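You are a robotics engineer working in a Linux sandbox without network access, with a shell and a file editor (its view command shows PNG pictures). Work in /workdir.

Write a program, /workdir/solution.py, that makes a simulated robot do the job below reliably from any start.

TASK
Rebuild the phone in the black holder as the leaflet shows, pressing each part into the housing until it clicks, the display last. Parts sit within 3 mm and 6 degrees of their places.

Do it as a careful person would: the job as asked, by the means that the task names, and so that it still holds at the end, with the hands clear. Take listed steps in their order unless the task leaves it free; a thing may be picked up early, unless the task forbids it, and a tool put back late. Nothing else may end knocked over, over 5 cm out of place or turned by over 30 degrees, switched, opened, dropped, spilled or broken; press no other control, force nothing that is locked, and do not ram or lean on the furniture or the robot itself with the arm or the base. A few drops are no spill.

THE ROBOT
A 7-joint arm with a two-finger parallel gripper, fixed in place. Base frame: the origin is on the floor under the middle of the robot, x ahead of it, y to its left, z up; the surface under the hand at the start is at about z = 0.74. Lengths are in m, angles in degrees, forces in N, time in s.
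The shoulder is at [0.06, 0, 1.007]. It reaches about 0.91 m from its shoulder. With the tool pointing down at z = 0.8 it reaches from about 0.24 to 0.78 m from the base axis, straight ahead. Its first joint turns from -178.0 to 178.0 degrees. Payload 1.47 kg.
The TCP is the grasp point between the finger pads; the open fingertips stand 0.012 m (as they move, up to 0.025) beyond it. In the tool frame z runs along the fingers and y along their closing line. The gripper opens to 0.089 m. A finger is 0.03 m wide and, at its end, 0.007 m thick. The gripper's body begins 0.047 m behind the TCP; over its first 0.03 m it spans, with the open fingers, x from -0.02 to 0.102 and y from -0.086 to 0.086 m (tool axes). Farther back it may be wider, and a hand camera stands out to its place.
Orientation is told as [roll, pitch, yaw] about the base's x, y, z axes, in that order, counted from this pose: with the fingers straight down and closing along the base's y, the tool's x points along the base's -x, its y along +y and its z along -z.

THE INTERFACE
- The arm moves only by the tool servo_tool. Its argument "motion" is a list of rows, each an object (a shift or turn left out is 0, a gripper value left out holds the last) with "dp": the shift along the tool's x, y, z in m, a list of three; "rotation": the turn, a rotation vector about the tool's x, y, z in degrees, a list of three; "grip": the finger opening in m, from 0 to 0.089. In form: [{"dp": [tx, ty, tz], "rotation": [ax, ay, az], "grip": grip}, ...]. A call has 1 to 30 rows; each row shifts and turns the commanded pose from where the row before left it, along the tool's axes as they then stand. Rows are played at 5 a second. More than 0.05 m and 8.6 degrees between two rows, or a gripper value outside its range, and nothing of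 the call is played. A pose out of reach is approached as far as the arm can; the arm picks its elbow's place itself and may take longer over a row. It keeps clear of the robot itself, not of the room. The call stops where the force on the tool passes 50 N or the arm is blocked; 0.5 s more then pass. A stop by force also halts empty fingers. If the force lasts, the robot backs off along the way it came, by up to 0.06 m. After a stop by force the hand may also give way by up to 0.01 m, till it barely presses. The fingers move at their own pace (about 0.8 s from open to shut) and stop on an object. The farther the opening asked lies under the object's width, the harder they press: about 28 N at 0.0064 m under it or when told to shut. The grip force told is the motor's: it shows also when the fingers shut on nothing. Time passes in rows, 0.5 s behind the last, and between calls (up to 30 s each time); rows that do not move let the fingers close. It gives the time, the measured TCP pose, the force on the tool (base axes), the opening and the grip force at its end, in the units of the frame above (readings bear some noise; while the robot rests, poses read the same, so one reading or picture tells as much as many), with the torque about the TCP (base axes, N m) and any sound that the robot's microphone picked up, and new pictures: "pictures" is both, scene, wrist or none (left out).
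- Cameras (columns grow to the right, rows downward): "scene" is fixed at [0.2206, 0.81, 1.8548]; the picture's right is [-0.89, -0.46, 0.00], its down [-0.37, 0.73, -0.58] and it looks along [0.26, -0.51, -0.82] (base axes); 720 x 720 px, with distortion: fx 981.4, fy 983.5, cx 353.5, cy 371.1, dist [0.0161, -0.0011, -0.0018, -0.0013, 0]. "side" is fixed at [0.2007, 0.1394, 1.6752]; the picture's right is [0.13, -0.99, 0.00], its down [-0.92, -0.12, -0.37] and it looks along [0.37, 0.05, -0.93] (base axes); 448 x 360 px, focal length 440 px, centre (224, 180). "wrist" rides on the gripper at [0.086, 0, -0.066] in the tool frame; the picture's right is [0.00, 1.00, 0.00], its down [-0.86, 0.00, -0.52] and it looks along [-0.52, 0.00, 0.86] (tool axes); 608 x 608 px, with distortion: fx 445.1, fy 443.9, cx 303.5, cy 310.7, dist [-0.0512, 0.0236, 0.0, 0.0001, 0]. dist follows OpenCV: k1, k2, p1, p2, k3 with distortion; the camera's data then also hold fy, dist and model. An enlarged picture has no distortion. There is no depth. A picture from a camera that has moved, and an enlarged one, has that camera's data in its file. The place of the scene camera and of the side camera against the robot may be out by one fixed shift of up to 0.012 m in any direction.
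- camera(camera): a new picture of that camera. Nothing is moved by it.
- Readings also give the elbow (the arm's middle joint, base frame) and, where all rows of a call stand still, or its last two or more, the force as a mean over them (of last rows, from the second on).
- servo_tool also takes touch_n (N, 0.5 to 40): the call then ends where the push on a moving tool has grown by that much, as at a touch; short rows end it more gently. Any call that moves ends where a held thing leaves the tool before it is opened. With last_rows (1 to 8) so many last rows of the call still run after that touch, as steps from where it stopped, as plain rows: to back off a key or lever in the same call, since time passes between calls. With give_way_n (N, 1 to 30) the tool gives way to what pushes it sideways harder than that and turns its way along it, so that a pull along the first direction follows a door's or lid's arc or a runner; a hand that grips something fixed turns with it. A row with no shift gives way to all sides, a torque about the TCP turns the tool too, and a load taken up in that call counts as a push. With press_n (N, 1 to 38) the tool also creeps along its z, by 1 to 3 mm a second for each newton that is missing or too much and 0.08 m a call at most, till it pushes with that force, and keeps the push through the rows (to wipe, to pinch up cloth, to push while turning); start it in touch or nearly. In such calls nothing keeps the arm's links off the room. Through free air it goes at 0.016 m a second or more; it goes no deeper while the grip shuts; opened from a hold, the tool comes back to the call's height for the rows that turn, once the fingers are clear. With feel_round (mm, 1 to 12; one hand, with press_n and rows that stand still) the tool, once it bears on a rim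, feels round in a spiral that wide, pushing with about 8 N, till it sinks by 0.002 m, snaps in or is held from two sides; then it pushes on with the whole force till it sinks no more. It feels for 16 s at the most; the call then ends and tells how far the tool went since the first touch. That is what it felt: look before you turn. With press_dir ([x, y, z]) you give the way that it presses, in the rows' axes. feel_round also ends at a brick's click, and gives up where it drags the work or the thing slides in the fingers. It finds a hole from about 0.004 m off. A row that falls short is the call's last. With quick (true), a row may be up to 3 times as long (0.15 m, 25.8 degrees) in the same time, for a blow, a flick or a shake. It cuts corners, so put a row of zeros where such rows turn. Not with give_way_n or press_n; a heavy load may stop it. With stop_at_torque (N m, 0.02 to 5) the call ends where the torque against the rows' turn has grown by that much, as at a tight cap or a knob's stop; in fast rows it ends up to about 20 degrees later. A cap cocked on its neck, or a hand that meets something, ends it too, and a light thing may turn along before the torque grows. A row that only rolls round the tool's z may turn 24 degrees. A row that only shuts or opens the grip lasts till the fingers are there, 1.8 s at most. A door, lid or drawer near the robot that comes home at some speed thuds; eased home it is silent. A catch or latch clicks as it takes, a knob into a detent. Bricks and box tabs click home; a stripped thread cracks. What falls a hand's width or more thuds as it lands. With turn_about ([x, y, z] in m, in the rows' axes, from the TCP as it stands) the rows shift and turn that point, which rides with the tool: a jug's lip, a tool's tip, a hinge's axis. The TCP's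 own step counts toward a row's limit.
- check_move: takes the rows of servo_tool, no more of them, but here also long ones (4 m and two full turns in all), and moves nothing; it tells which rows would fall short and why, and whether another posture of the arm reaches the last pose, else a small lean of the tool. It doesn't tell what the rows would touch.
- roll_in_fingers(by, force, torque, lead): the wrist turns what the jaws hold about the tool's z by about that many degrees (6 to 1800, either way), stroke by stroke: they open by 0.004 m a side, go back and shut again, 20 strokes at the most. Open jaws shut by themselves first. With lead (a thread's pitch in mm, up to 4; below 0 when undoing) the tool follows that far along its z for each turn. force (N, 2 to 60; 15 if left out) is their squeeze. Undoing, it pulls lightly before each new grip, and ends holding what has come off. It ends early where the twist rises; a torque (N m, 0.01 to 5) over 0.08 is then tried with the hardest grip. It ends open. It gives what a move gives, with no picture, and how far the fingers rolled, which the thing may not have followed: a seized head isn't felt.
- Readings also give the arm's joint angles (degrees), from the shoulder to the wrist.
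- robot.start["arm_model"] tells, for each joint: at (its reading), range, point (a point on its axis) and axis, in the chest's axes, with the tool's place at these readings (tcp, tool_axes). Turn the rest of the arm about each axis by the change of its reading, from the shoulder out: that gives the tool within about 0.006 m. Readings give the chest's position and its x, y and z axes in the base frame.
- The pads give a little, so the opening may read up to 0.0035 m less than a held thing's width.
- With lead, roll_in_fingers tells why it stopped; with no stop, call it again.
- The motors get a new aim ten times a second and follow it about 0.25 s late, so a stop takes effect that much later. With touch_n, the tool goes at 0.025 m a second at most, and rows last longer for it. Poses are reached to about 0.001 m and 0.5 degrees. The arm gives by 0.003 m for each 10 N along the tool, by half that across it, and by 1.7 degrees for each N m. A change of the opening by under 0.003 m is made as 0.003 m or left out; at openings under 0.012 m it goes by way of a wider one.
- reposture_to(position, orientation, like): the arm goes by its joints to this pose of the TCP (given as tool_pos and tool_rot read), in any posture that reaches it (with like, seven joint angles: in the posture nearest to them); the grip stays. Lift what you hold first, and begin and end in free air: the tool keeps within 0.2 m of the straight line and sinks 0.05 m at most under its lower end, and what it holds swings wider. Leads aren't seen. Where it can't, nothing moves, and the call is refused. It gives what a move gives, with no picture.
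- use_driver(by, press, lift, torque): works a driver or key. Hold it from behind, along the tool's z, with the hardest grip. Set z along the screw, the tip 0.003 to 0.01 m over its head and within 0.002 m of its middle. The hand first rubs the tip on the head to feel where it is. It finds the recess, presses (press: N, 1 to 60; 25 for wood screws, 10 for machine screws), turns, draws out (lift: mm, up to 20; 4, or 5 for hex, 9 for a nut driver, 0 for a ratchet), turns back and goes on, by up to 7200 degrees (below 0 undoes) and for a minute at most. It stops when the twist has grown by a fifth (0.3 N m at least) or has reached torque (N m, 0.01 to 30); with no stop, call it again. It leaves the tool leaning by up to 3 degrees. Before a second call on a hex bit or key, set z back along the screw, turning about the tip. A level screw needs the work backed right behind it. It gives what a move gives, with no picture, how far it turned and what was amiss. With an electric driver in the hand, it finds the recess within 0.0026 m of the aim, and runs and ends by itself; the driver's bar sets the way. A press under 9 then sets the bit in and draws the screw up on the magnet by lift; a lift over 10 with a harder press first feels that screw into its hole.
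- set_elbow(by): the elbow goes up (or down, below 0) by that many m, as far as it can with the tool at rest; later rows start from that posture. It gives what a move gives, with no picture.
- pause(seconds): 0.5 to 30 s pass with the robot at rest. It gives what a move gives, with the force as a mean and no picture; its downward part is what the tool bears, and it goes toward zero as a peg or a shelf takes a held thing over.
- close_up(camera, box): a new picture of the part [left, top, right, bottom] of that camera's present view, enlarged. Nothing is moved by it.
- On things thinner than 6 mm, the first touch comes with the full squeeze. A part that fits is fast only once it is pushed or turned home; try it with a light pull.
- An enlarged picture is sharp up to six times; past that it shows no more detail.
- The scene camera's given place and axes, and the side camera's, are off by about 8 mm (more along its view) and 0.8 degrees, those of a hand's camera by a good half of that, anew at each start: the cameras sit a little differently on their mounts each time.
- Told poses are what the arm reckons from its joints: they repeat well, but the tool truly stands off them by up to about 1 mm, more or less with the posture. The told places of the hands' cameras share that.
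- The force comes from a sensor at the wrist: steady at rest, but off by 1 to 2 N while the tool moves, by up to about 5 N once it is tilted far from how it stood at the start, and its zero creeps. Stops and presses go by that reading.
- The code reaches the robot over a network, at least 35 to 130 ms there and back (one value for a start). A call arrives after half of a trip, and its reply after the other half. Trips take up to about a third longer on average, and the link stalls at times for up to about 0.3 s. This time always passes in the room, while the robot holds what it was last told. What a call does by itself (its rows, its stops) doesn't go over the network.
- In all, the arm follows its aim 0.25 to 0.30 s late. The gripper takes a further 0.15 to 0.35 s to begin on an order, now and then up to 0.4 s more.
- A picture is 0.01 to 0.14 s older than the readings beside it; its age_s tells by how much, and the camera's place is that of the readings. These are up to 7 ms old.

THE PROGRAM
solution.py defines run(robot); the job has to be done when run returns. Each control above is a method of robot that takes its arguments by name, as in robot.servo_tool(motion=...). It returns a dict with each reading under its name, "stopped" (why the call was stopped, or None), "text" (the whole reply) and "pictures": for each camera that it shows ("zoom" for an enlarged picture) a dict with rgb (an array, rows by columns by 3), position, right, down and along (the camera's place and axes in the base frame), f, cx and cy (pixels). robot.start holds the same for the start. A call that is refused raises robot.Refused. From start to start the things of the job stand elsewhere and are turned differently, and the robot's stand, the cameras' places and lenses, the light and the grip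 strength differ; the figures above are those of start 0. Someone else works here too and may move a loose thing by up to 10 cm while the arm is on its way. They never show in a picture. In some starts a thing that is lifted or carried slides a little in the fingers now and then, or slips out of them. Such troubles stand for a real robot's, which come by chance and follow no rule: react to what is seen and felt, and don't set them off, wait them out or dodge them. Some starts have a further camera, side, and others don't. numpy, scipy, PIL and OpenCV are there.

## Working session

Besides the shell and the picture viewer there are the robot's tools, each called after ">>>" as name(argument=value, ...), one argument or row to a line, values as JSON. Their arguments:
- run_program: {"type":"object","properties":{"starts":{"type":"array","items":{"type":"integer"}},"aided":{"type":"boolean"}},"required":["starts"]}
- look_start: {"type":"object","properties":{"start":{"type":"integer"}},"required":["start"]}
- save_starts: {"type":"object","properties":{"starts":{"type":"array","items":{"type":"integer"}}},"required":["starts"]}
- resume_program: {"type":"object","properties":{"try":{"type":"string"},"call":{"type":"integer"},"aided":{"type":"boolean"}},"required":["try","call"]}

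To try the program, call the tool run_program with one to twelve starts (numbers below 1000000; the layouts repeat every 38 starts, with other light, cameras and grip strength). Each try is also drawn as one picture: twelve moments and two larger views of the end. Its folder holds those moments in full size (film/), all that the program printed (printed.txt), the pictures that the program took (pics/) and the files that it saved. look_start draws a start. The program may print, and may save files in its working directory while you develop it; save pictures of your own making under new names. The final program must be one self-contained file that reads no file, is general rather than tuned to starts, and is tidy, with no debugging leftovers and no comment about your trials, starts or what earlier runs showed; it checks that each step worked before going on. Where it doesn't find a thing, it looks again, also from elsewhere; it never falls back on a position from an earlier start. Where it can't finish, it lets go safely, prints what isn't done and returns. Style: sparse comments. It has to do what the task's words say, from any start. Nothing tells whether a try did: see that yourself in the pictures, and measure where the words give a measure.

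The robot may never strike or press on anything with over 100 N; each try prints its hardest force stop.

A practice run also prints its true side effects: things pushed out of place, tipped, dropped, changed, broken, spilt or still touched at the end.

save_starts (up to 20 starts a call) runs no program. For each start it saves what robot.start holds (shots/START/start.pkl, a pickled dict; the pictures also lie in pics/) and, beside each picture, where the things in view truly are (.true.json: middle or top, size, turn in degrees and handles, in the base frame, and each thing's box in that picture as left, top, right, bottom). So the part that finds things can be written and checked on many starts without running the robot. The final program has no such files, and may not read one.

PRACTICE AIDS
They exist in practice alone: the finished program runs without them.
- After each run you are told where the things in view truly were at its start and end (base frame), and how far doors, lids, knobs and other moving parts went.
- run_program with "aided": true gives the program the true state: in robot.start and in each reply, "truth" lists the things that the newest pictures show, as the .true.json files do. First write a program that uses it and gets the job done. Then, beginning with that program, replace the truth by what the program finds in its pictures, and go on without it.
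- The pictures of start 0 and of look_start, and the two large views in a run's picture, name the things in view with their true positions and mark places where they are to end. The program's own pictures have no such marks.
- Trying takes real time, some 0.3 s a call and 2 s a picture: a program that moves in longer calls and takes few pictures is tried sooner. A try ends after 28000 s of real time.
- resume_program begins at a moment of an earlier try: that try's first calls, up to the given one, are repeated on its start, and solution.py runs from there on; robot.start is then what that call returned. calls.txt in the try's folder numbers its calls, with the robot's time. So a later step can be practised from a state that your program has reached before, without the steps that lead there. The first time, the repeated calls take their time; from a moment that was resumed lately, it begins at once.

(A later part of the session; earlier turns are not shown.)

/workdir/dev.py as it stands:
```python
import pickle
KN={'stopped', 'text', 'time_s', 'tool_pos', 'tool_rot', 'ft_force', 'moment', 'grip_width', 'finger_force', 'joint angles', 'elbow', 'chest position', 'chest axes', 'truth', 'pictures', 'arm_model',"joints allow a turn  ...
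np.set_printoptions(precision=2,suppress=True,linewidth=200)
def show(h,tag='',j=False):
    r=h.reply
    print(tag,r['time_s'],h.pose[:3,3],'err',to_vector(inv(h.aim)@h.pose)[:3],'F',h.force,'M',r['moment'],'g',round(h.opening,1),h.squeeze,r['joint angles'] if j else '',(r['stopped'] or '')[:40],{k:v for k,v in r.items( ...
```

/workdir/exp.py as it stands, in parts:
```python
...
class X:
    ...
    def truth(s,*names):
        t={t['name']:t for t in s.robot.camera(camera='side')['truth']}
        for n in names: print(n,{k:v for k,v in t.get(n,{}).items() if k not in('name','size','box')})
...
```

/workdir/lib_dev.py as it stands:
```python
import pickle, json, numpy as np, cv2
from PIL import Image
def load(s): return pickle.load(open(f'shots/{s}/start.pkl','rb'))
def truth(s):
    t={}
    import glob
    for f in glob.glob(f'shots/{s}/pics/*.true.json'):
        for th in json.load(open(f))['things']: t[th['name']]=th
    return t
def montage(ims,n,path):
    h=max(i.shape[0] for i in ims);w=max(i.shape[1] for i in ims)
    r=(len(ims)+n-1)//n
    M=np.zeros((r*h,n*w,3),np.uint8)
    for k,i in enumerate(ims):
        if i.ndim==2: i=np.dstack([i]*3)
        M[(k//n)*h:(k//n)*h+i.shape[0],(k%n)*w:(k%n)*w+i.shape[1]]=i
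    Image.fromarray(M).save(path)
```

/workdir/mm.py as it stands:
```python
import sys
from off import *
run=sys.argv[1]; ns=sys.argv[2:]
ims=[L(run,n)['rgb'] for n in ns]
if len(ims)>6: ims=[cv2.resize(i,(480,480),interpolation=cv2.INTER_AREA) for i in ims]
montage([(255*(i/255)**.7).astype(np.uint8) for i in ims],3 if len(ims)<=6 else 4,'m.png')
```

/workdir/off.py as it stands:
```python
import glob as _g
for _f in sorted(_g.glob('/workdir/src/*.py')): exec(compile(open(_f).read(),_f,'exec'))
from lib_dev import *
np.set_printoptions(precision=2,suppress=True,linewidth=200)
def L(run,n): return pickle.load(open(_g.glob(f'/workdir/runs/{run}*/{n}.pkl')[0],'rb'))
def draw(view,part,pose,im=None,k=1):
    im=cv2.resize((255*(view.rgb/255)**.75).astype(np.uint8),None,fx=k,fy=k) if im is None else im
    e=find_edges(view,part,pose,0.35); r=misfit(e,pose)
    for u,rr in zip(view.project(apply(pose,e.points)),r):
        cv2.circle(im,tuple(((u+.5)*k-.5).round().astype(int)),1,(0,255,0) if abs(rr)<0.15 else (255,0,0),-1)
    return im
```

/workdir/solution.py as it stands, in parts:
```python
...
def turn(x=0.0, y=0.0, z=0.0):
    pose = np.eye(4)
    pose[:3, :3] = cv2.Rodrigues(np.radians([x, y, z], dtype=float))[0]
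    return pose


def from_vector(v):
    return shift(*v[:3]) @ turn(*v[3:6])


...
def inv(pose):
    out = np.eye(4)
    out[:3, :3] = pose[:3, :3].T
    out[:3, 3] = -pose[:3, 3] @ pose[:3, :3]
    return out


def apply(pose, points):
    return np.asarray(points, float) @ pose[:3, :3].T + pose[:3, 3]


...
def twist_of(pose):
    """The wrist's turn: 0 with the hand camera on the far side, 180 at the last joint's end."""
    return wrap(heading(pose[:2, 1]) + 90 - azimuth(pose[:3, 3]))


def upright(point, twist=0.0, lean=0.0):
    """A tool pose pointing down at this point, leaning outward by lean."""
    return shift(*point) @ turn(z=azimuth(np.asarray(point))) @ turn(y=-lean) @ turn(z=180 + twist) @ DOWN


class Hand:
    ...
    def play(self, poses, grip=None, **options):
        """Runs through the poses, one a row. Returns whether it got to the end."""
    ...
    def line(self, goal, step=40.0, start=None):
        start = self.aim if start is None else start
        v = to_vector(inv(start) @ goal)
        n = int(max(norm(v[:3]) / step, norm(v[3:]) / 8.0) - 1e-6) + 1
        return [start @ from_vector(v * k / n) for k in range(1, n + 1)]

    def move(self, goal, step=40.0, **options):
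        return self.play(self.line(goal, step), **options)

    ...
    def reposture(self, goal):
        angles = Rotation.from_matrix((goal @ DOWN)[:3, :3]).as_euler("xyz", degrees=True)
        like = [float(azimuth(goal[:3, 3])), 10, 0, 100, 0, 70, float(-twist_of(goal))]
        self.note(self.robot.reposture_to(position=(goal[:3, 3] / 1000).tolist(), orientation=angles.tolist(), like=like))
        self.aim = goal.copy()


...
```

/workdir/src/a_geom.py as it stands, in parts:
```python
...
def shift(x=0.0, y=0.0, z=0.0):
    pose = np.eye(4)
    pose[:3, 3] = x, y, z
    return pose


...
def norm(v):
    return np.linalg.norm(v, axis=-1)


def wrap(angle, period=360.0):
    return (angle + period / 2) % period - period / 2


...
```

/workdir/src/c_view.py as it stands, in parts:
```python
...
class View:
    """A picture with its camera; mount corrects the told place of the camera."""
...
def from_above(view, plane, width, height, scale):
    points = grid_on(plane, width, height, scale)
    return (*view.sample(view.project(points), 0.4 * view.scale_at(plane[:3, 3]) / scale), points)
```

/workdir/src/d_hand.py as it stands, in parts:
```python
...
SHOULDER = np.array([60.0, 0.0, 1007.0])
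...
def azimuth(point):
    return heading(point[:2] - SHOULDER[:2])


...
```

>>> resume_program(
  try="014_start19",
  call=90,
)

```text
start 19: the program ran to its end; ended at 649 s after 439 calls; force stops 0; side effects: none; picture: runs/015_start19/film.png
truly, at the start (base frame, m): phone housing middle [0.684, 0.01, 0.755], turned -87.0 degrees; main board middle [0.686, 0.165, 0.754], turned -87.0 degrees; flat battery middle [0.433, -0.02, 0.742], turned -21.0 degrees; main camera middle [0.634, -0.323, 0.754], turned -80.0 degrees; earpiece middle [0.564, -0.328, 0.754], turned -90.0 degrees; selfie camera middle [0.638, -0.378, 0.754], turned -91.0 degrees; loudspeaker middle [0.474, -0.255, 0.754], turned -81.0 degrees; charging module middle [0.479, -0.324, 0.754], turned -92.0 degrees; vibration motor middle [0.568, -0.383, 0.754], turned -86.0 degrees; shield can middle [0.559, -0.003, 0.753], turned -85.0 degrees; display link middle [0.558, 0.052, 0.753], turned -94.0 degrees; link cover middle [0.557, 0.107, 0.752], turned -86.0 degrees; motor bracket middle [0.555, 0.167, 0.752], turned -93.0 degrees; display panel middle [0.598, -0.244, 0.752], turned -88.0 degrees; small parts board middle [0.558, -0.309, 0.746], turned -86.0 degrees
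truly, at the end (base frame, m): phone housing middle [0.61, -0.11, 0.757], turned -90.0 degrees; flat battery middle [0.613, -0.099, 0.758], turned -90.0 degrees; main camera middle [0.664, -0.13, 0.758], turned -90.0 degrees; earpiece middle [0.665, -0.109, 0.759], turned -90.0 degrees; loudspeaker middle [0.559, -0.127, 0.758], turned -89.0 degrees; charging module middle [0.559, -0.106, 0.758], turned -90.0 degrees; shield can middle [0.605, -0.128, 0.76], turned -91.0 degrees; link cover middle [0.641, -0.128, 0.761], turned -90.0 degrees; motor bracket middle [0.559, -0.099, 0.76], turned -93.0 degrees; display panel middle [0.611, -0.11, 0.763], turned -90.0 degrees; large parts board middle [0.637, 0.084, 0.746], turned -89.0 degrees; small parts board middle [0.558, -0.309, 0.746], turned -86.0 degrees; phone leaflet middle [0.879, -0.11, 0.873], turned -90.0 degrees
.3 ] [ 641.6 -126.2] tip 5.95 
  press 7 [-2.25 -0.2   6.13] [ 641.5 -126.2] tip 5.85 
  press 10 [-3.64 -0.1   9.12] [ 641.6 -126.2] tip 5.75 
  press 15 [-5.62  0.94 13.67] [ 641.6 -126.2] tip 5.55 
  press 25 [-11.62   2.21  23.86] [ 641.7 -126.2] tip 5.05 
cov5 link cover [ 640.55 -125.82  761.74    0.02   -0.02  -89.68] 1.0 1.0
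rel [-0.11 -0.17  0.    0.02 -0.01  0.13]
===== display
down 612.2 [ 597.7 -241.6  778.7] err [ 0.01 -0.25 -0.  ] F [ 0.  -0.4  1.4] M [0.01, -0.06, -0.01] g 0.0 22.9  stopped in row 2: the force on the tool  
top 755.0999999999999
dis0 display [ 597.6  -241.64  750.96    0.      0.    -87.87] 0.87 1.0
at 619.6 [ 597.4 -241.9  772.2] err [-0.1   0.12 -0.05] F [-0.1  -0.42  0.48] M [0.04, -0.04, -0.01] g 69.6 0.1   
depth 3.3999999999998636 3
grip 621.3 [ 597.4 -242.   772.2] err [-0.1   0.22 -0.05] F [-0.23 -0.41  0.49] M [0.04, -0.03, -0.01] g 60.0 5.2   
grip 623.0 [ 597.4 -242.   772.2] err [-0.1   0.22 -0.05] F [-0.28 -0.31  0.57] M [0.04, -0.03, -0.01] g 60.0 15.7   
lift 624.2 [ 596.8 -241.7  797. ] err [-0.69 -0.1   0.15] F [-0.4 -0.3  0. ] M [0.04, -0.05, -0.01] g 60.0 15.9   
lifted [ 0.09 -0.44 -0.31 -0.04  0.63  0.01] 0.78 0.86 in tool [ 0.68 -0.29 21.19]
inhand [-0.6  -0.58  0.08 -0.22  0.13  0.06] 0.87 0.86 rel [-0.43 -0.72  6.12 -0.26  0.25  0.15] 1
inhand [ 0.09  0.21 -0.09  0.03 -0.07 -0.  ] 0.83 0.86 rel [ 0.27  0.    5.93  0.07 -0.12  0.15] 1
down 631.2 [ 609.5 -108.7  783.1] err [ 0.39 -0.12 -0.  ] F [-0.2 -0.5  0.9] M [0.08, 0.0, 0.0] g 60.0 16.0  stopped in row 7: the force on the tool  
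tip over floor 6.45
dis3 display [ 609.63 -108.44  761.52   -0.04   -0.12  -89.8 ] 0.75 0.86
rel [-0.04  0.54  0.97  0.05 -0.1   0.15]
open 633.0 [ 609.5 -108.7  783.1] err [ 0.39 -0.12 -0.  ] F [-0.14 -0.45  0.59] M [0.05, -0.01, 0.0] g 64.3 0.0   
dis4 display [ 609.43 -108.59  761.43   -0.43   -0.25  -89.57] 0.76 1.0
rel [ 0.11  0.34  0.88 -0.12 -0.44  0.38]
down 638.3 [ 609.3 -108.5  789.7] err [ 0.26  0.11 -0.  ] F [-0.7 -0.5  0.9] M [0.07, -0.09, 0.0] g 0.0 22.3  stopped in row 7: the force on the tool  
tip over floor 9.95
  press 4 [-1.59 -0.23  3.26] [ 609.6 -108.6] tip 9.75 
  press 7 [-3.75  0.23  7.11] [ 609.7 -108.7] tip 9.55 
  press 10 [-4.2  -0.03  9.15] [ 609.7 -108.7] tip 9.45 
  press 15 [-6.59  0.29 14.33] [ 610.  -108.6] tip 8.95 
  press 25 [-11.94   1.37  23.61] [ 610.1 -108.6] tip 8.55 
dis5 display [ 609.35 -108.51  761.28   -0.41   -0.17  -89.69] 0.72 0.73
rel [ 0.03  0.26  0.73 -0.15 -0.37  0.26]
```

```bash
cd /workdir; grep -v -E '^(down|at|lift|open|grip|[a-z]{3}[345]) ' runs/015_start19/printed.txt | sed 's/err \[[^]]*\]//; s/M \[[^]]*\]//; s/  */ /g' | cut -c1-170
```

```text
===== selfie camera
top 757.8
sel0 selfie camera [ 639.43 -376.42 754.73 -0. 0. -90.93] 1.0 1.0
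depth 2.6000000000000227 1
lifted [-0.59 -0.76 0. -0. 0. 1.58] 0.52 0.52 in tool [-0.39 -0.25 25.74]
housing [-0.11 1.03 0.4 -0. 0. -0.08] 0.8 0.37
inhand [ 0.29 0.01 0. -0. -0. -0.27] 0.52 0.52 rel [ 0.58 -1.22 5.65 -0.1 0.1 0.3 ] 1
inhand [-0.35 -0.06 0. -0. -0. -0.12] 0.52 0.52 rel [ 0.12 -0.32 6.95 -0.1 0. 0.3 ] 1
tip over floor 5.55
rel [ 0.15 -0.45 3.35 0. -0. -4.66]
rel [-0.01 -0.42 -0.01 -0. 0.03 0.09]
tip over floor 6.35
 press 4 [-1.18 0.45 3.53] [665.5 -88.3] tip 6.05 
 press 7 [-2.95 0.72 6.33] [665.6 -88.3] tip 5.85 
 press 10 [-4.88 0.99 9.5 ] [665.8 -88.3] tip 5.65 
 press 15 [-6.91 1.04 12.95] [665.5 -88.4] tip 4.65 snap
 press 25 [-12.25 1.52 23.12] [665.6 -88.5] tip 4.75 
rel [ 1.2 -0.49 0.02 -0.09 0.05 -0.41]
===== earpiece
top 757.5
ear0 earpiece [ 564.84 -326.47 753.64 0. -0. -89.73] 1.0 1.0
depth 2.7000000000000455 3
lifted [-0.35 -1.31 0. -0. -0. -0.77] 0.92 1.0 in tool [-0.9 -0.08 26.38]
housing [-0.18 0.74 0.09 0. 0. -0.5 ] 0.84 0.34
inhand [ 0.07 -0.14 0. -0. -0. 0.06] 0.92 1.0 rel [-0.4 -1.25 6.46 -0. -0. 0.49] 1
inhand [-0.24 0.13 0. -0. -0. -0.02] 0.92 1.0 rel [-0.17 0.48 6.56 -0. -0. -0.03] 2
inhand [-0.08 -0.26 0. -0. -0. 0.08] 0.92 1.0 rel [ 0.21 -0.23 6.16 0.1 0.1 0.25] 2
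tip over floor 5.25
rel [ 0.7 -0.17 2.76 0.1 0.1 0.15]
rel [-0.16 -1.33 0.01 -0.06 -0.01 -0.56]
tip over floor 5.85
 press 4 [-0.85 0.24 3.23] [ 665.3 -107.9] tip 5.65 
 press 7 [-1.67 0.69 6.3 ] [ 665.4 -107.9] tip 5.45 
 press 10 [-3.51 1.2 9.56] [ 665.4 -107.9] tip 5.35 
 press 15 [-6.54 1.75 14.11] [ 665.4 -107.9] tip 5.35 
 press 25 [-12.88 2.62 23.42] [ 665.4 -107.6] tip 5.35 
rel [ 0.15 -1.24 0.01 -0.05 0.05 0.08]
===== main camera
top 757.8
cam0 main camera [ 634.07 -321.57 753.45 0. -0. -79.83] 1.0 1.0
depth 2.839999999999918 2
lifted [-0.11 -0.75 0. -0. -0. 0.09] 1.0 1.0 in tool [ 0.33 -0.21 26.52]
housing [-0.18 1.04 0.56 -0. -0. -0.53] 0.78 0.52
inhand [-0.08 0.38 0. -0. -0. 0.08] 1.0 1.0 rel [-0.02 -0.61 4.98 -0.2 -0.2 0.81] 1
inhand [ 0.35 -0.18 0. -0. 0. -0.04] 1.0 1.0 rel [ 0.03 -0.04 5.88 0.1 -0. -0.23] 2
tip over floor 5.71
rel [-0.15 -0.16 2.78 0.1 0.1 -0.17]
rel [-1.2 -1.04 0.07 -0.23 -0. 0.39]
tip over floor 6.25
 press 4 [-1.15 0.13 3.58] [ 664.3 -128.7] tip 6.05 
 press 7 [-2.08 -0.07 6.17] [ 664.3 -128.7] tip 5.85 
 press 10 [-3.55 0.1 9.05] [ 664.3 -128.7] tip 5.75 
 press 15 [-5.96 0.75 13.42] [ 664.3 -128.8] tip 4.65 snap
 press 25 [-11.6 2.05 23.43] [ 664.5 -128.9] tip 4.45 
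rel [-0.73 0.01 0. 0.02 0.03 0.56]
===== vibration motor
top 756.9999999999999
mot0 vibration motor [ 569.37 -381.41 754.07 -0. 0. -90. ] 1.0 1.0
depth 2.8099999999999454 3
lifted [-0.04 -0.81 0. -0. -0. -0. ] 0.6 1.0 in tool [-0.3 -0.15 25.51]
housing [ 0.19 0.53 0.03 0. -0. 0.27] 0.96 0.61
inhand [ 0.43 -0.02 0. -0. 0. -0. ] 0.6 1.0 rel [-0.56 -0.71 5.72 -0. 0. -0.32] 1
inhand [-0.08 -0.22 0. -0. 0. -0. ] 0.6 1.0 rel [ 0.25 0.08 5.62 -0. 0. -0.32] 1
tip over floor 5.34
rel [ 0.3 -0.29 3.82 -0. 0. -0.32]
rel [-0.48 -0.97 0.16 -0.15 0.01 -0. ]
tip over floor 5.65
 press 4 [-1.19 0.15 3.88] [559.1 -88.1] tip 5.05 
 press 7 [-1.93 -0.08 6.46] [559.3 -88. ] tip 4.95 
 press 10 [-2.81 0.57 9.05] [559. -88.1] tip 4.45 snap
 press 15 [-6.32 1.27 14.55] [559. -88.1] tip 4.25 
 press 25 [-12.35 1.51 23.63] [559. -88.1] tip 4.15 
rel [-0.43 0.21 0.06 -0.26 -0.01 -0. ]
===== charging module
top 756.9999999999999
chg0 charging module [ 478.36 -322.82 752.51 0. -0. -91.79] 1.0 1.0
depth 2.8600000000000136 4
lifted [-0.66 -0.51 0. 0. 0. 0.53] 1.0 1.0 in tool [-0.84 -0.2 26.32]
housing [-0.12 0.87 0.27 0. -0. -0.04] 0.99 0.57
inhand [ 0.04 0.58 -0. 0. 0. -0.13] 0.98 1.0 rel [ 0.17 -0.6 6.28 0.1 -0.1 -0.13] 1
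inhand [ 0.11 -0.74 0. 0. 0. 0.01] 1.0 1.0 rel [ 0.04 -0.47 6.29 -0.2 0.2 -0.12] 2
inhand [ 0.11 0.86 -0. 0. 0. 0.01] 0.98 1.0 rel [ 0.24 0.57 5.88 0.2 -0.2 0.29] 2
inhand [-0.18 -0.53 0. 0. 0. 0.18] 0.98 1.0 rel [-0.32 -0.45 6.28 -0.2 0.2 0.47] 2
inhand [ 0.27 0.18 -0. 0. 0. -0.23] 1.0 1.0 rel [ 0.44 0.34 6.18 -0.2 0.2 -0.26] 1
inhand [-0.04 0.01 0. 0. 0. 0.15] 0.98 1.0 rel [-0.2 -0.36 5.28 -0.2 0.2 -0.11] 1
tip over floor 5.49
rel [-0.36 -0.31 3.28 -0.2 0.2 -0.02]
rel [ 0.14 -1.08 0. 0.14 -0.03 -0.02]
tip over floor 5.55
 press 4 [-1.51 -0.09 3.79] [ 559.1 -104.2] tip 5.45 
 press 7 [-3.1 0.27 7.26] [ 559.2 -104.2] tip 5.35 
 press 10 [-4.25 0.52 9.8 ] [ 559.2 -104.2] tip 5.35 
 press 15 [-6.27 0.99 14.37] [ 559.3 -104.2] tip 5.35 
 press 25 [-10.96 2.02 24.23] [ 559.3 -104.2] tip 5.35 
rel [ 0.18 -1.06 -0.01 0.19 -0.02 0.07]
===== loudspeaker
top 757.8
spk0 loudspeaker [ 474.54 -253.1 754.46 -0. 0. -80.78] 1.0 1.0
depth 2.7000000000000455 1
lifted [-0.07 -0.21 0. -0. 0. 0.04] 1.0 1.0 in tool [ 0.39 -0.22 26.12]
housing [-0.17 0.9 0.28 0. -0. -0.08] 0.94 0.58
inhand [-0.05 0.34 0. -0. -0. -0.35] 0.96 1.0 rel [ 0.63 -0.2 5.37 -0.2 0.1 -0.25] 1
inhand [ 0.04 -0.2 0. -0. -0. 0.13] 0.96 1.0 rel [-0.2 0.04 6.07 0.1 -0.2 0.28] 4
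tip over floor 5.65
rel [ 0.7 -0.29 3.67 0.1 -0.2 0.27]
rel [ 0.29 -1.34 0.16 -0.21 -0.01 -0.46]
tip over floor 6.25
 press 4 [-1.58 -0.05 3.27] [ 558.9 -125.4] tip 6.05 
 press 7 [-3.45 0.41 6.73] [ 559. -125.5] tip 5.85 
 press 10 [-4.93 0.81 9.38] [ 558.9 -125.5] tip 5.85 
 press 15 [-7.33 1.39 13.82] [ 558.8 -125.8] tip 4.55 snap
 press 25 [-12.33 2.67 23.8 ] [ 558.9 -125.8] tip 4.35 
rel [ 0.29 -0.43 0.08 -0.39 -0.02 1.08]
===== display link
top 754.9999999999999
lnk0 display link [556.63 53.6 752.27 0. -0. -93.74] 1.0 1.0
depth 2.549999999999841 2
lifted [-0.28 -0.91 -0. 0. -0. -5.48] 0.88 1.0 in tool [-0.33 -0.29 23.4 ]
housing [ 0.13 0.76 0.39 -0. -0. 0.16] 0.87 0.58
inhand [-0.04 -0.16 0. -0. -0. 0.19] 0.92 1.0 rel [-0.83 -0.95 5.36 0. 0. 0.02] 1
inhand [-0.31 0.34 0. -0. -0. -0. ] 0.92 1.0 rel [-0.33 0.29 6.86 0. 0. 0.01] 1
inhand [ 0.4 0.25 -0. 0. -0. 0.07] 0.85 1.0 rel [0.46 0.04 6.06 0. 0. 0.08] 2
inhand [ 0.08 -0.27 0. -0. -0. -0.09] 0.85 1.0 rel [ 0.28 0.11 6.26 0.11 -0.09 -0.01] 2
tip over floor 5.2
rel [-0.65 -0.18 3.26 0.11 -0.09 0.04]
rel [ 0.02 -1.21 0.03 -0.14 -0.02 5.49]
tip over floor 5.35
 press 4 [-1.05 -0.5 3.35] [ 640.7 -127. ] tip 5.05 
 press 7 [-2.49 -0.35 6.67] [ 640.7 -127. ] tip 4.85 
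 press 10 [-4.01 -0.03 9.29] [ 640.7 -127. ] tip 4.95 
 press 15 [-7.1 0.69 14.63] [ 640.8 -127. ] tip 4.85 
 press 25 [-12.2 1.83 23.48] [ 640.8 -127. ] tip 4.65 
rel [-0.26 -0.19 -0.03 0.2 -0.01 5.6 ]
===== shield can
top 755.5
shd0 shield can [558.33 -1.38 753.19 0. 0. -84.73] 1.0 1.0
depth 2.660000000000082 4
lifted [-0.43 -2.17 0. -0. -0. 0.5 ] 0.58 1.0 in tool [-1.13 -0.15 24.37]
housing [-0.02 0.77 0.43 0. 0. 0.16] 0.84 0.64
inhand [ 0.24 0.13 0. -0. -0. 0.1 ] 0.52 1.0 rel [ 0.04 -0.81 5.92 0.2 -0.2 -0.24] 1
inhand [ 0.11 0.24 0. -0. -0. 0.03] 0.53 1.0 rel [ 0.3 -0.2 6.22 -0. -0.1 -0.14] 3
tip over floor 4.89
rel [-0. -0.9 1.63 -0.1 -0.1 0.03]
rel [ 0.31 -1.06 0.14 -0.66 0.03 -0.38]
tip over floor 6.85
 press 4 [-1.47 0. 3.36] [ 605. -126.3] tip 6.55 
 press 7 [-3.17 0.41 6.65] [ 605.3 -126.4] tip 6.35 
 press 10 [-3.81 0.17 8.86] [ 605. -126.1] tip 5.35 snap
 press 15 [-7.41 1.38 13.79] [ 605.1 -126.2] tip 5.05 
 press 25 [-12.81 2.69 23.5 ] [ 605.1 -126.2] tip 4.85 
rel [ 0.02 -0.14 0.05 -0.18 0.08 -0.47]
===== motor bracket
top 753.8
brk0 motor bracket [554.46 168.34 752.97 -0. 0. -92.67] 1.0 1.0
depth 2.699999999999932 2
lifted [-0.63 -1.57 0. -0. 0. 3.23] 0.88 1.0 in tool [-0.82 -0.31 21.92]
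housing [ 0.04 0.63 0.35 -0. -0. 0.24] 0.96 0.62
inhand [-0.04 -0.14 0. -0. 0. -0.06] 0.8 1.0 rel [-0.17 -0.96 6.1 -0. 0. -0.09] 1
inhand [-0.02 0.23 0. -0. 0. 0.06] 0.88 1.0 rel [-0.25 0.43 6.31 -0.11 -0.09 -0.13] 2
inhand [-0.15 -0.42 0. -0. 0. 0.09] 0.88 1.0 rel [ 0.17 -0.22 6.3 0.1 -0.01 0.16] 3
tip over floor 5.35
rel [ 0.41 -0.13 2.6 0.1 -0.01 0.17]
rel [-0.17 -0.96 0.08 -0.08 -0.03 -2.69]
tip over floor 6.55
 press 4 [-0.85 0.18 3.52] [558.6 -98.1] tip 6.15 
 press 7 [-2.21 0.49 6.07] [558.8 -97.8] tip 5.75 snap
 press 10 [-3.58 1.43 9.85] [558.9 -97.8] tip 5.55 
 press 15 [-5.42 2.24 14.61] [558.9 -97.8] tip 5.45 
 press 25 [-9.64 3.07 24. ] [559. -97.7] tip 5.35 snap
rel [-0.08 0.23 -0.08 -0.04 0.18 -2.93]
===== link cover
top 753.6999999999999
cov0 link cover [556.23 108.54 753.13 -0. -0. -85.75] 1.0 1.0
depth 2.8700000000000045 5
lifted [-0.73 0.55 -0. 0. -0. 0.04] 1.0 1.0 in tool [ 0.71 -0.26 22.01]
housing [-0.16 1.07 0.78 -0. -0. 0.14] 0.88 0.62
inhand [ 0.19 0.1 -0. 0. -0. 0.06] 1.0 1.0 rel [ 0.59 -0.39 5.56 0.1 -0.3 0.06] 1
inhand [-0.05 -0.06 0. 0. -0. 0.03] 1.0 1.0 rel [-0.41 0.04 5.47 -0.2 0.1 0.08] 1
inhand [-0. 0.1 0. 0. -0. 0.01] 1.0 1.0 rel [-0.41 0.04 5.47 -0.2 0.1 0.09] 1
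inhand [ 0.48 -0.63 0. -0. -0. 0.01] 1.0 1.0 rel [ 0.17 -0.63 6.16 0.5 0.1 0.1 ] 2
inhand [-0.42 0.47 -0. 0. -0. 0. ] 1.0 1.0 rel [-0.34 0.68 6.47 -0.2 0.1 0.1 ] 2
inhand [ 0.46 -0.22 0. -0. -0. -0.03] 1.0 1.0 rel [ 0.24 -0.13 5.87 0.1 0.3 0.07] 3
tip over floor 5.28
rel [-0.11 -0.02 2.07 0.1 0.3 0.07]
rel [-0.02 -1.1 0.03 -0.3 -0.01 0.17]
tip over floor 6.35
 press 4 [-1.15 -0.2 3.3 ] [ 641.6 -126.2] tip 5.95 
 press 7 [-2.25 -0.2 6.13] [ 641.5 -126.2] tip 5.85 
 press 10 [-3.64 -0.1 9.12] [ 641.6 -126.2] tip 5.75 
 press 15 [-5.62 0.94 13.67] [ 641.6 -126.2] tip 5.55 
 press 25 [-11.62 2.21 23.86] [ 641.7 -126.2] tip 5.05 
rel [-0.11 -0.17 0. 0.02 -0.01 0.13]
===== display
top 755.0999999999999
dis0 display [ 597.6 -241.64 750.96 0. 0. -87.87] 0.87 1.0
depth 3.3999999999998636 3
lifted [ 0.09 -0.44 -0.31 -0.04 0.63 0.01] 0.78 0.86 in tool [ 0.68 -0.29 21.19]
inhand [-0.6 -0.58 0.08 -0.22 0.13 0.06] 0.87 0.86 rel [-0.43 -0.72 6.12 -0.26 0.25 0.15] 1
inhand [ 0.09 0.21 -0.09 0.03 -0.07 -0. ] 0.83 0.86 rel [ 0.27 0. 5.93 0.07 -0.12 0.15] 1
tip over floor 6.45
rel [-0.04 0.54 0.97 0.05 -0.1 0.15]
rel [ 0.11 0.34 0.88 -0.12 -0.44 0.38]
tip over floor 9.95
 press 4 [-1.59 -0.23 3.26] [ 609.6 -108.6] tip 9.75 
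 press 7 [-3.75 0.23 7.11] [ 609.7 -108.7] tip 9.55 
 press 10 [-4.2 -0.03 9.15] [ 609.7 -108.7] tip 9.45 
 press 15 [-6.59 0.29 14.33] [ 610. -108.6] tip 8.95 
 press 25 [-11.94 1.37 23.61] [ 610.1 -108.6] tip 8.55 
rel [ 0.03 0.26 0.73 -0.15 -0.37 0.26]
```

```bash
cd /workdir && python mm.py 015 selh moth lnkh shdh brkh lnk3 lnk5 ear5 chg5 brkw covw dis5
```

```text
(no output)
```

View /workdir/m.png

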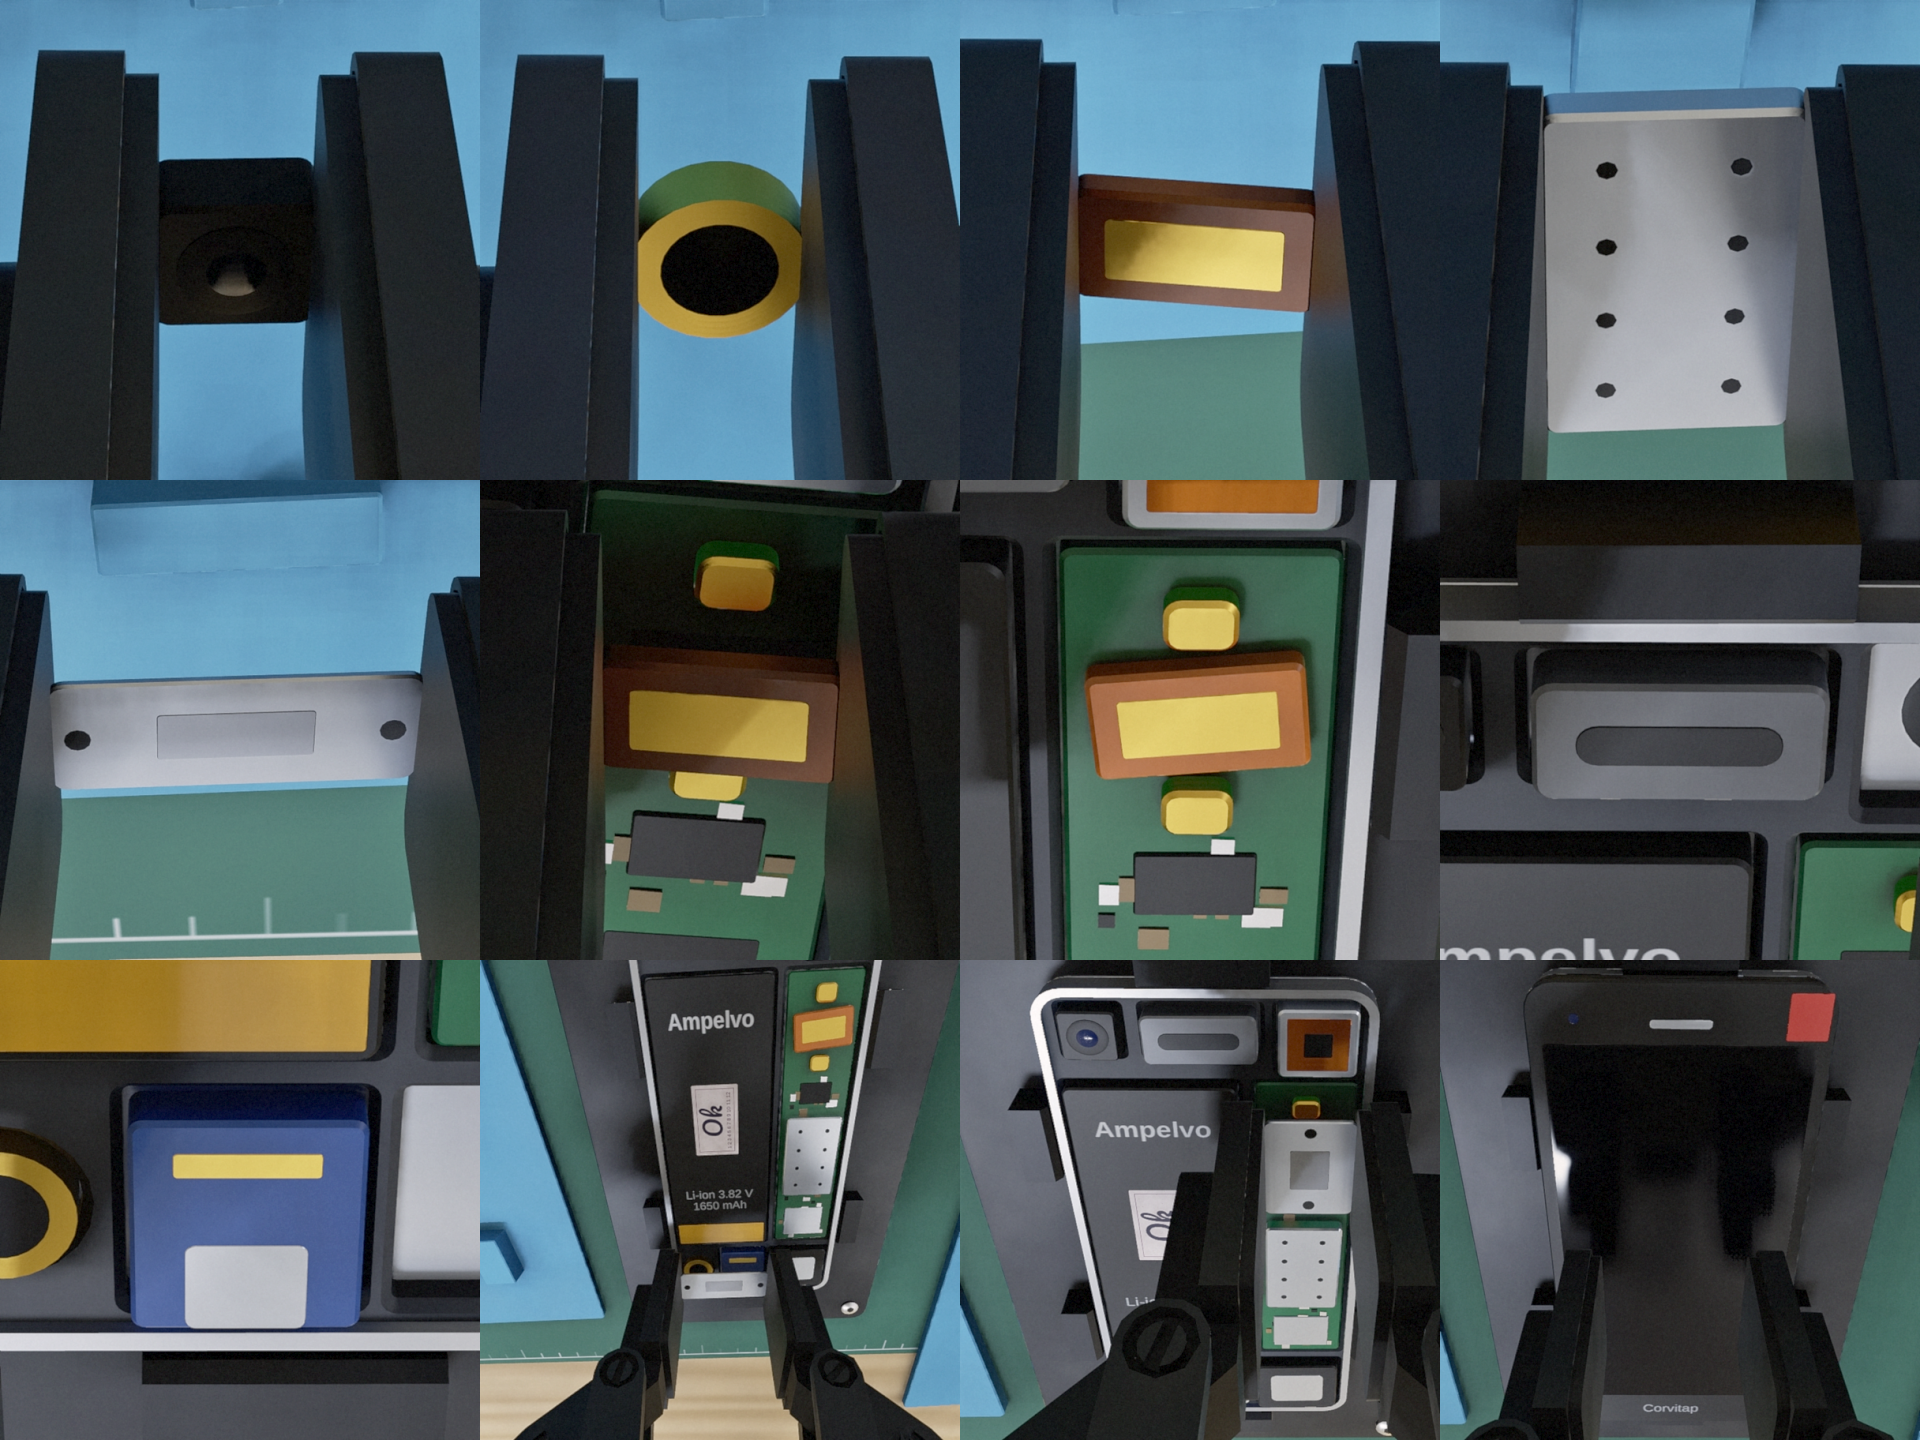

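```bash
cd /workdir && cat > an.py <<'EOF'
from off import *
D={}
for s in range(40):
    t=truth(s); st=load(s)
    v=View(st['pictures']['scene'])
    rgb,clear,pts=from_above(v,shift(200,0,744),1600,2000,0.2)
    hsv=cv2.cvtColor(rgb/255,cv2.COLOR_RGB2HSV)
    m=(clear&(abs(hsv[...,0]-203)<12)&(hsv[...,1]>.35)&(hsv[...,2]>.4)&(norm(pts[...,:2]-SHOULDER[:2])<900)).astype(np.uint8)
    m=cv2.erode(m,np.ones((3,3)))>0
    c=pts[m].mean(0)
    g=lambda n:np.array(t[n]['centre'])*1000 if n in t else np.full(3,np.nan)
    mid=(g('phone housing')+g('display panel'))/2
    b=g('flat battery'); tb=t.get('flat battery',{})
    print(s,m.sum()*25,np.median(rgb[m],0),c[:2].round(),(c-mid)[:2].round(),'r',round(norm(c[:2]-SHOULDER[:2])),'| bat',b,'r',norm(b[:2]-SHOULDER[:2]).round(),'yaw-rad',wrap(tb.get('yaw',0)+90-azimuth(b)).round(),tb.get('tilt'))
    D[tuple(st['tool_pos'])]=(s,c.round().tolist(),b.tolist(),(t.get('phone housing') or t['display panel'])['yaw'])
open('truthtab.py','w').write('nan=float("nan")\nTAB=%r\n'%{tuple(map(float,k)):v for k,v in D.items()})
EOF
python an.py
```

```text
0 80500 [ 69.85 139.68 184.27] [605. 157.] [-44. -22.] r 567 | bat [436. 208. 742.] r 430.0 yaw-rad -107.0 0
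1 63325 [ 55.78 123.64 177.48] [ 271. -506.] [-18.  63.] r 548 | bat [ 582. -526.  752.] r 741.0 yaw-rad -170.0 10
2 72650 [ 57.24 123.49 170.51] [628.  87.] [-39.  -1.] r 574 | bat [786. 413. 750.] r 835.0 yaw-rad -174.0 11
3 48825 [ 44.08  94.38 123.74] [ 313. -470.] [44. 70.] r 534 | bat [ 304. -666.  742.] r 709.0 yaw-rad -111.0 0
4 68975 [ 50.18 118.51 169.24] [513. 219.] [-94.  31.] r 503 | bat [731. 545. 742.] r 864.0 yaw-rad -108.0 0
5 66975 [ 65.65 134.16 173.98] [ 193. -556.] [18. 50.] r 571 | bat [ 253. -297.  742.] r 354.0 yaw-rad -136.0 0
6 70050 [ 74.49 141.33 179.13] [563. 233.] [-67.  21.] r 554 | bat [433. 530. 750.] r 648.0 yaw-rad -98.0 12
7 67250 [ 76.99 158.21 197.75] [ 243. -514.] [-9. 54.] r 546 | bat [ 157. -604.  757.] r 612.0 yaw-rad -131.0 0
8 69400 [ 67.49 133.49 173.03] [582. 269.] [-49.  29.] r 587 | bat [770. 130. 742.] r 722.0 yaw-rad -141.0 0
9 64250 [ 61.59 130.58 175.53] [628. 200.] [-69.   2.] r 602 | bat [548. 417. 751.] r 642.0 yaw-rad -49.0 14
10 61350 [ 57.8  126.97 174.59] [564. -84.] [-103.   -5.] r 511 | bat [609. 293. 744.] r 622.0 yaw-rad 69.0 3
11 65950 [ 60.32 121.45 165.21] [ 244. -451.] [14. 79.] r 487 | bat [ 607. -474.  745.] r 724.0 yaw-rad -106.0 3
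12 61050 [ 77.48 154.96 208.94] [624. -24.] [-47. -18.] r 564 | bat [627. 303. 751.] r 643.0 yaw-rad 103.0 6
13 62825 [ 65.19 130.89 166.33] [ 206. -520.] [-17.  81.] r 540 | bat [ 541. -411.  744.] r 633.0 yaw-rad -0.0 3
14 65200 [ 65.12 138.52 179.87] [513. 191.] [-56. -19.] r 491 | bat [541. 520. 756.] r 708.0 yaw-rad 175.0 20
15 70875 [ 68.91 140.08 191.67] [591.  81.] [-34.  10.] r 537 | bat [469. 385. 746.] r 562.0 yaw-rad 65.0 0
16 74575 [ 79.14 156.72 199.38] [608. 234.] [-23.  -1.] r 596 | bat [418. 299. 742.] r 466.0 yaw-rad -32.0 0
17 63750 [ 68.24 139.4  177.11] [550. 130.] [-69.  15.] r 507 | bat [505. 265. 752.] r 518.0 yaw-rad 139.0 24
18 73875 [ 74.11 148.12 193.47] [636. 144.] [-23.  19.] r 593 | bat [714. 506. 742.] r 827.0 yaw-rad -35.0 0
19 68950 [ 71.71 145.1  196.52] [ 569. -128.] [-72. -11.] r 525 | bat [433. -20. 742.] r 374.0 yaw-rad 72.0 0
20 55975 [ 59.16 118.75 156.65] [610. 142.] [-37. -51.] r 568 | bat [694. 447. 750.] r 776.0 yaw-rad 137.0 16
21 75600 [ 75.11 155.29 199.13] [ 252. -489.] [-22.  61.] r 525 | bat [ 558. -472.  746.] r 686.0 yaw-rad -43.0 0
22 72525 [ 63.26 135.32 183.35] [623.  77.] [-67.  -3.] r 569 | bat [585. 334. 751.] r 622.0 yaw-rad 154.0 6
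23 62450 [ 57.31 116.82 158.9 ] [541. 158.] [-102.  -13.] r 506 | bat [361. 413. 744.] r 511.0 yaw-rad 106.0 3
24 70800 [ 65.43 135.52 180.77] [623. 242.] [-70. -19.] r 612 | bat [592. 473. 751.] r 712.0 yaw-rad 32.0 17
25 54325 [ 62.62 121.48 153.01] [532. 202.] [-98.   2.] r 513 | bat [604. 140. 756.] r 562.0 yaw-rad 70.0 0
26 76275 [ 65.89 138.15 185.32] [ 192. -471.] [-19.  50.] r 489 | bat [ 445. -385.  751.] r 544.0 yaw-rad -59.0 7
27 70250 [ 73.07 145.92 184.92] [580. 182.] [-54. -22.] r 551 | bat [586. 487. 757.] r 717.0 yaw-rad 126.0 0
28 67950 [ 60.66 133.46 179.25] [624. 114.] [-81. -37.] r 575 | bat [626. 501. 751.] r 756.0 yaw-rad 158.0 20
29 75050 [ 63.95 136.97 182.5 ] [626. 132.] [-64.  14.] r 581 | bat [638.  10. 757.] r 578.0 yaw-rad -91.0 0
30 54275 [ 64.65 127.6  170.43] [596. 159.] [-69.  28.] r 559 | bat [611. 425. 752.] r 696.0 yaw-rad 170.0 8
31 66775 [ 68.26 135.48 176.38] [587.  15.] [-53.  -9.] r 527 | bat [641. 393. 745.] r 701.0 yaw-rad 148.0 6
32 66225 [ 76.02 153.05 192.74] [ 190. -492.] [-12.  64.] r 509 | bat [ 348. -388.  746.] r 483.0 yaw-rad 143.0 5
33 73625 [ 84.8  173.07 227.48] [586. 274.] [-53.  20.] r 593 | bat [513. 524. 753.] r 693.0 yaw-rad 55.0 14
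34 68850 [ 88.48 162.96 195.79] [ 235. -476.] [-3. 66.] r 507 | bat [ 620. -407.  742.] r 692.0 yaw-rad 135.0 0
35 73950 [ 75.65 153.07 192.62] [586. 198.] [-54.  17.] r 563 | bat [503. 201. 742.] r 486.0 yaw-rad 144.0 0
36 64700 [ 71.25 140.33 182.83] [611. 226.] [-46.  -5.] r 595 | bat [673. 451. 752.] r 761.0 yaw-rad -102.0 13
37 59425 [ 63.62 126.61 163.31] [511. 187.] [-100.  -17.] r 489 | bat [447. 538. 745.] r 663.0 yaw-rad -134.0 4
38 62775 [ 60.4  120.81 157.42] [591. 187.] [-58.   8.] r 563 | bat [436. 208. 742.] r 430.0 yaw-rad -107.0 0
39 68025 [ 81.49 153.46 192.07] [ 263. -531.] [-26.  38.] r 569 | bat [ 582. -526.  752.] r 741.0 yaw-rad -170.0 10
```

```bash
cd /workdir && cat > t8.py <<'EOF'
INTOOL=from_vector([86.46,0,-67.1,-24.39,-24.39,87.58])
def run(robot):
    h=Hand(robot); s,C,B,yaw=TAB[tuple(map(float,robot.start['tool_pos']))]; C=np.array(C)
    r=(C-SHOULDER)*[1,1,0]; r/=norm(r); t=np.cross([0,0,1],r)
    h.reposture(upright(SHOULDER+400*r+[0,0,50]))
    def view(P,tw,lean,d,ang,size,name,pitch=0):
        R=upright(P,tw,lean)@turn(y=pitch); ray=R[:3,:3]@[-np.sin(np.radians(ang)),0,np.cos(np.radians(ang))]
        g=R.copy(); g[:3,3]=np.array(P)-ray*d-R[:3,:3]@INTOOL[:3,3]
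        if abs(twist_of(g)-twist_of(h.aim))>150: h.move(upright(h.aim[:3,3],(twist_of(g)+twist_of(h.aim))/2))
        h.play(h.line(g)+[g]*3); show(h,name,1)
        if size is None: z=dict(robot.camera(camera='wrist')['pictures']['wrist'])
        else:
            c=apply(inv(h.pose@INTOOL),P); u,v=445*c[:2]/c[2]+[303,310]; k=min(303,max(51,445*size/2/c[2]))
            u=np.clip(u,k,608-k);v=np.clip(v,k,608-k)
            z=dict(robot.close_up(camera='wrist',box=[int(u-k),int(v-k),int(u-k)+int(2*k),int(v-k)+int(2*k)])['pictures']['zoom'])
        z['tool']=h.pose;z['aim']=h.aim;z['joints']=h.reply['joint angles'];z['opening']=h.opening
        pickle.dump(z,open(name+'.pkl','wb'))
    view(C+20*r,0,25,430,22,None,'over')
    view(C+190*t,0,25,340,20,None,'left')
    view(C-190*t,0,25,340,20,None,'right')
    view(B,0,45 if norm(B[:2]-SHOULDER[:2])>700 else 20,260,15,170,'bat')
    for k,(tw,lean,d,ang) in enumerate([(-100,0,260,22),(0,20,260,22),(100,0,260,22)]): view(C,tw,lean,d,ang,290,f'cal{k}')
EOF
cat src/*.py dev.py truthtab.py t8.py > solution.py
```

```text
(no output)
```

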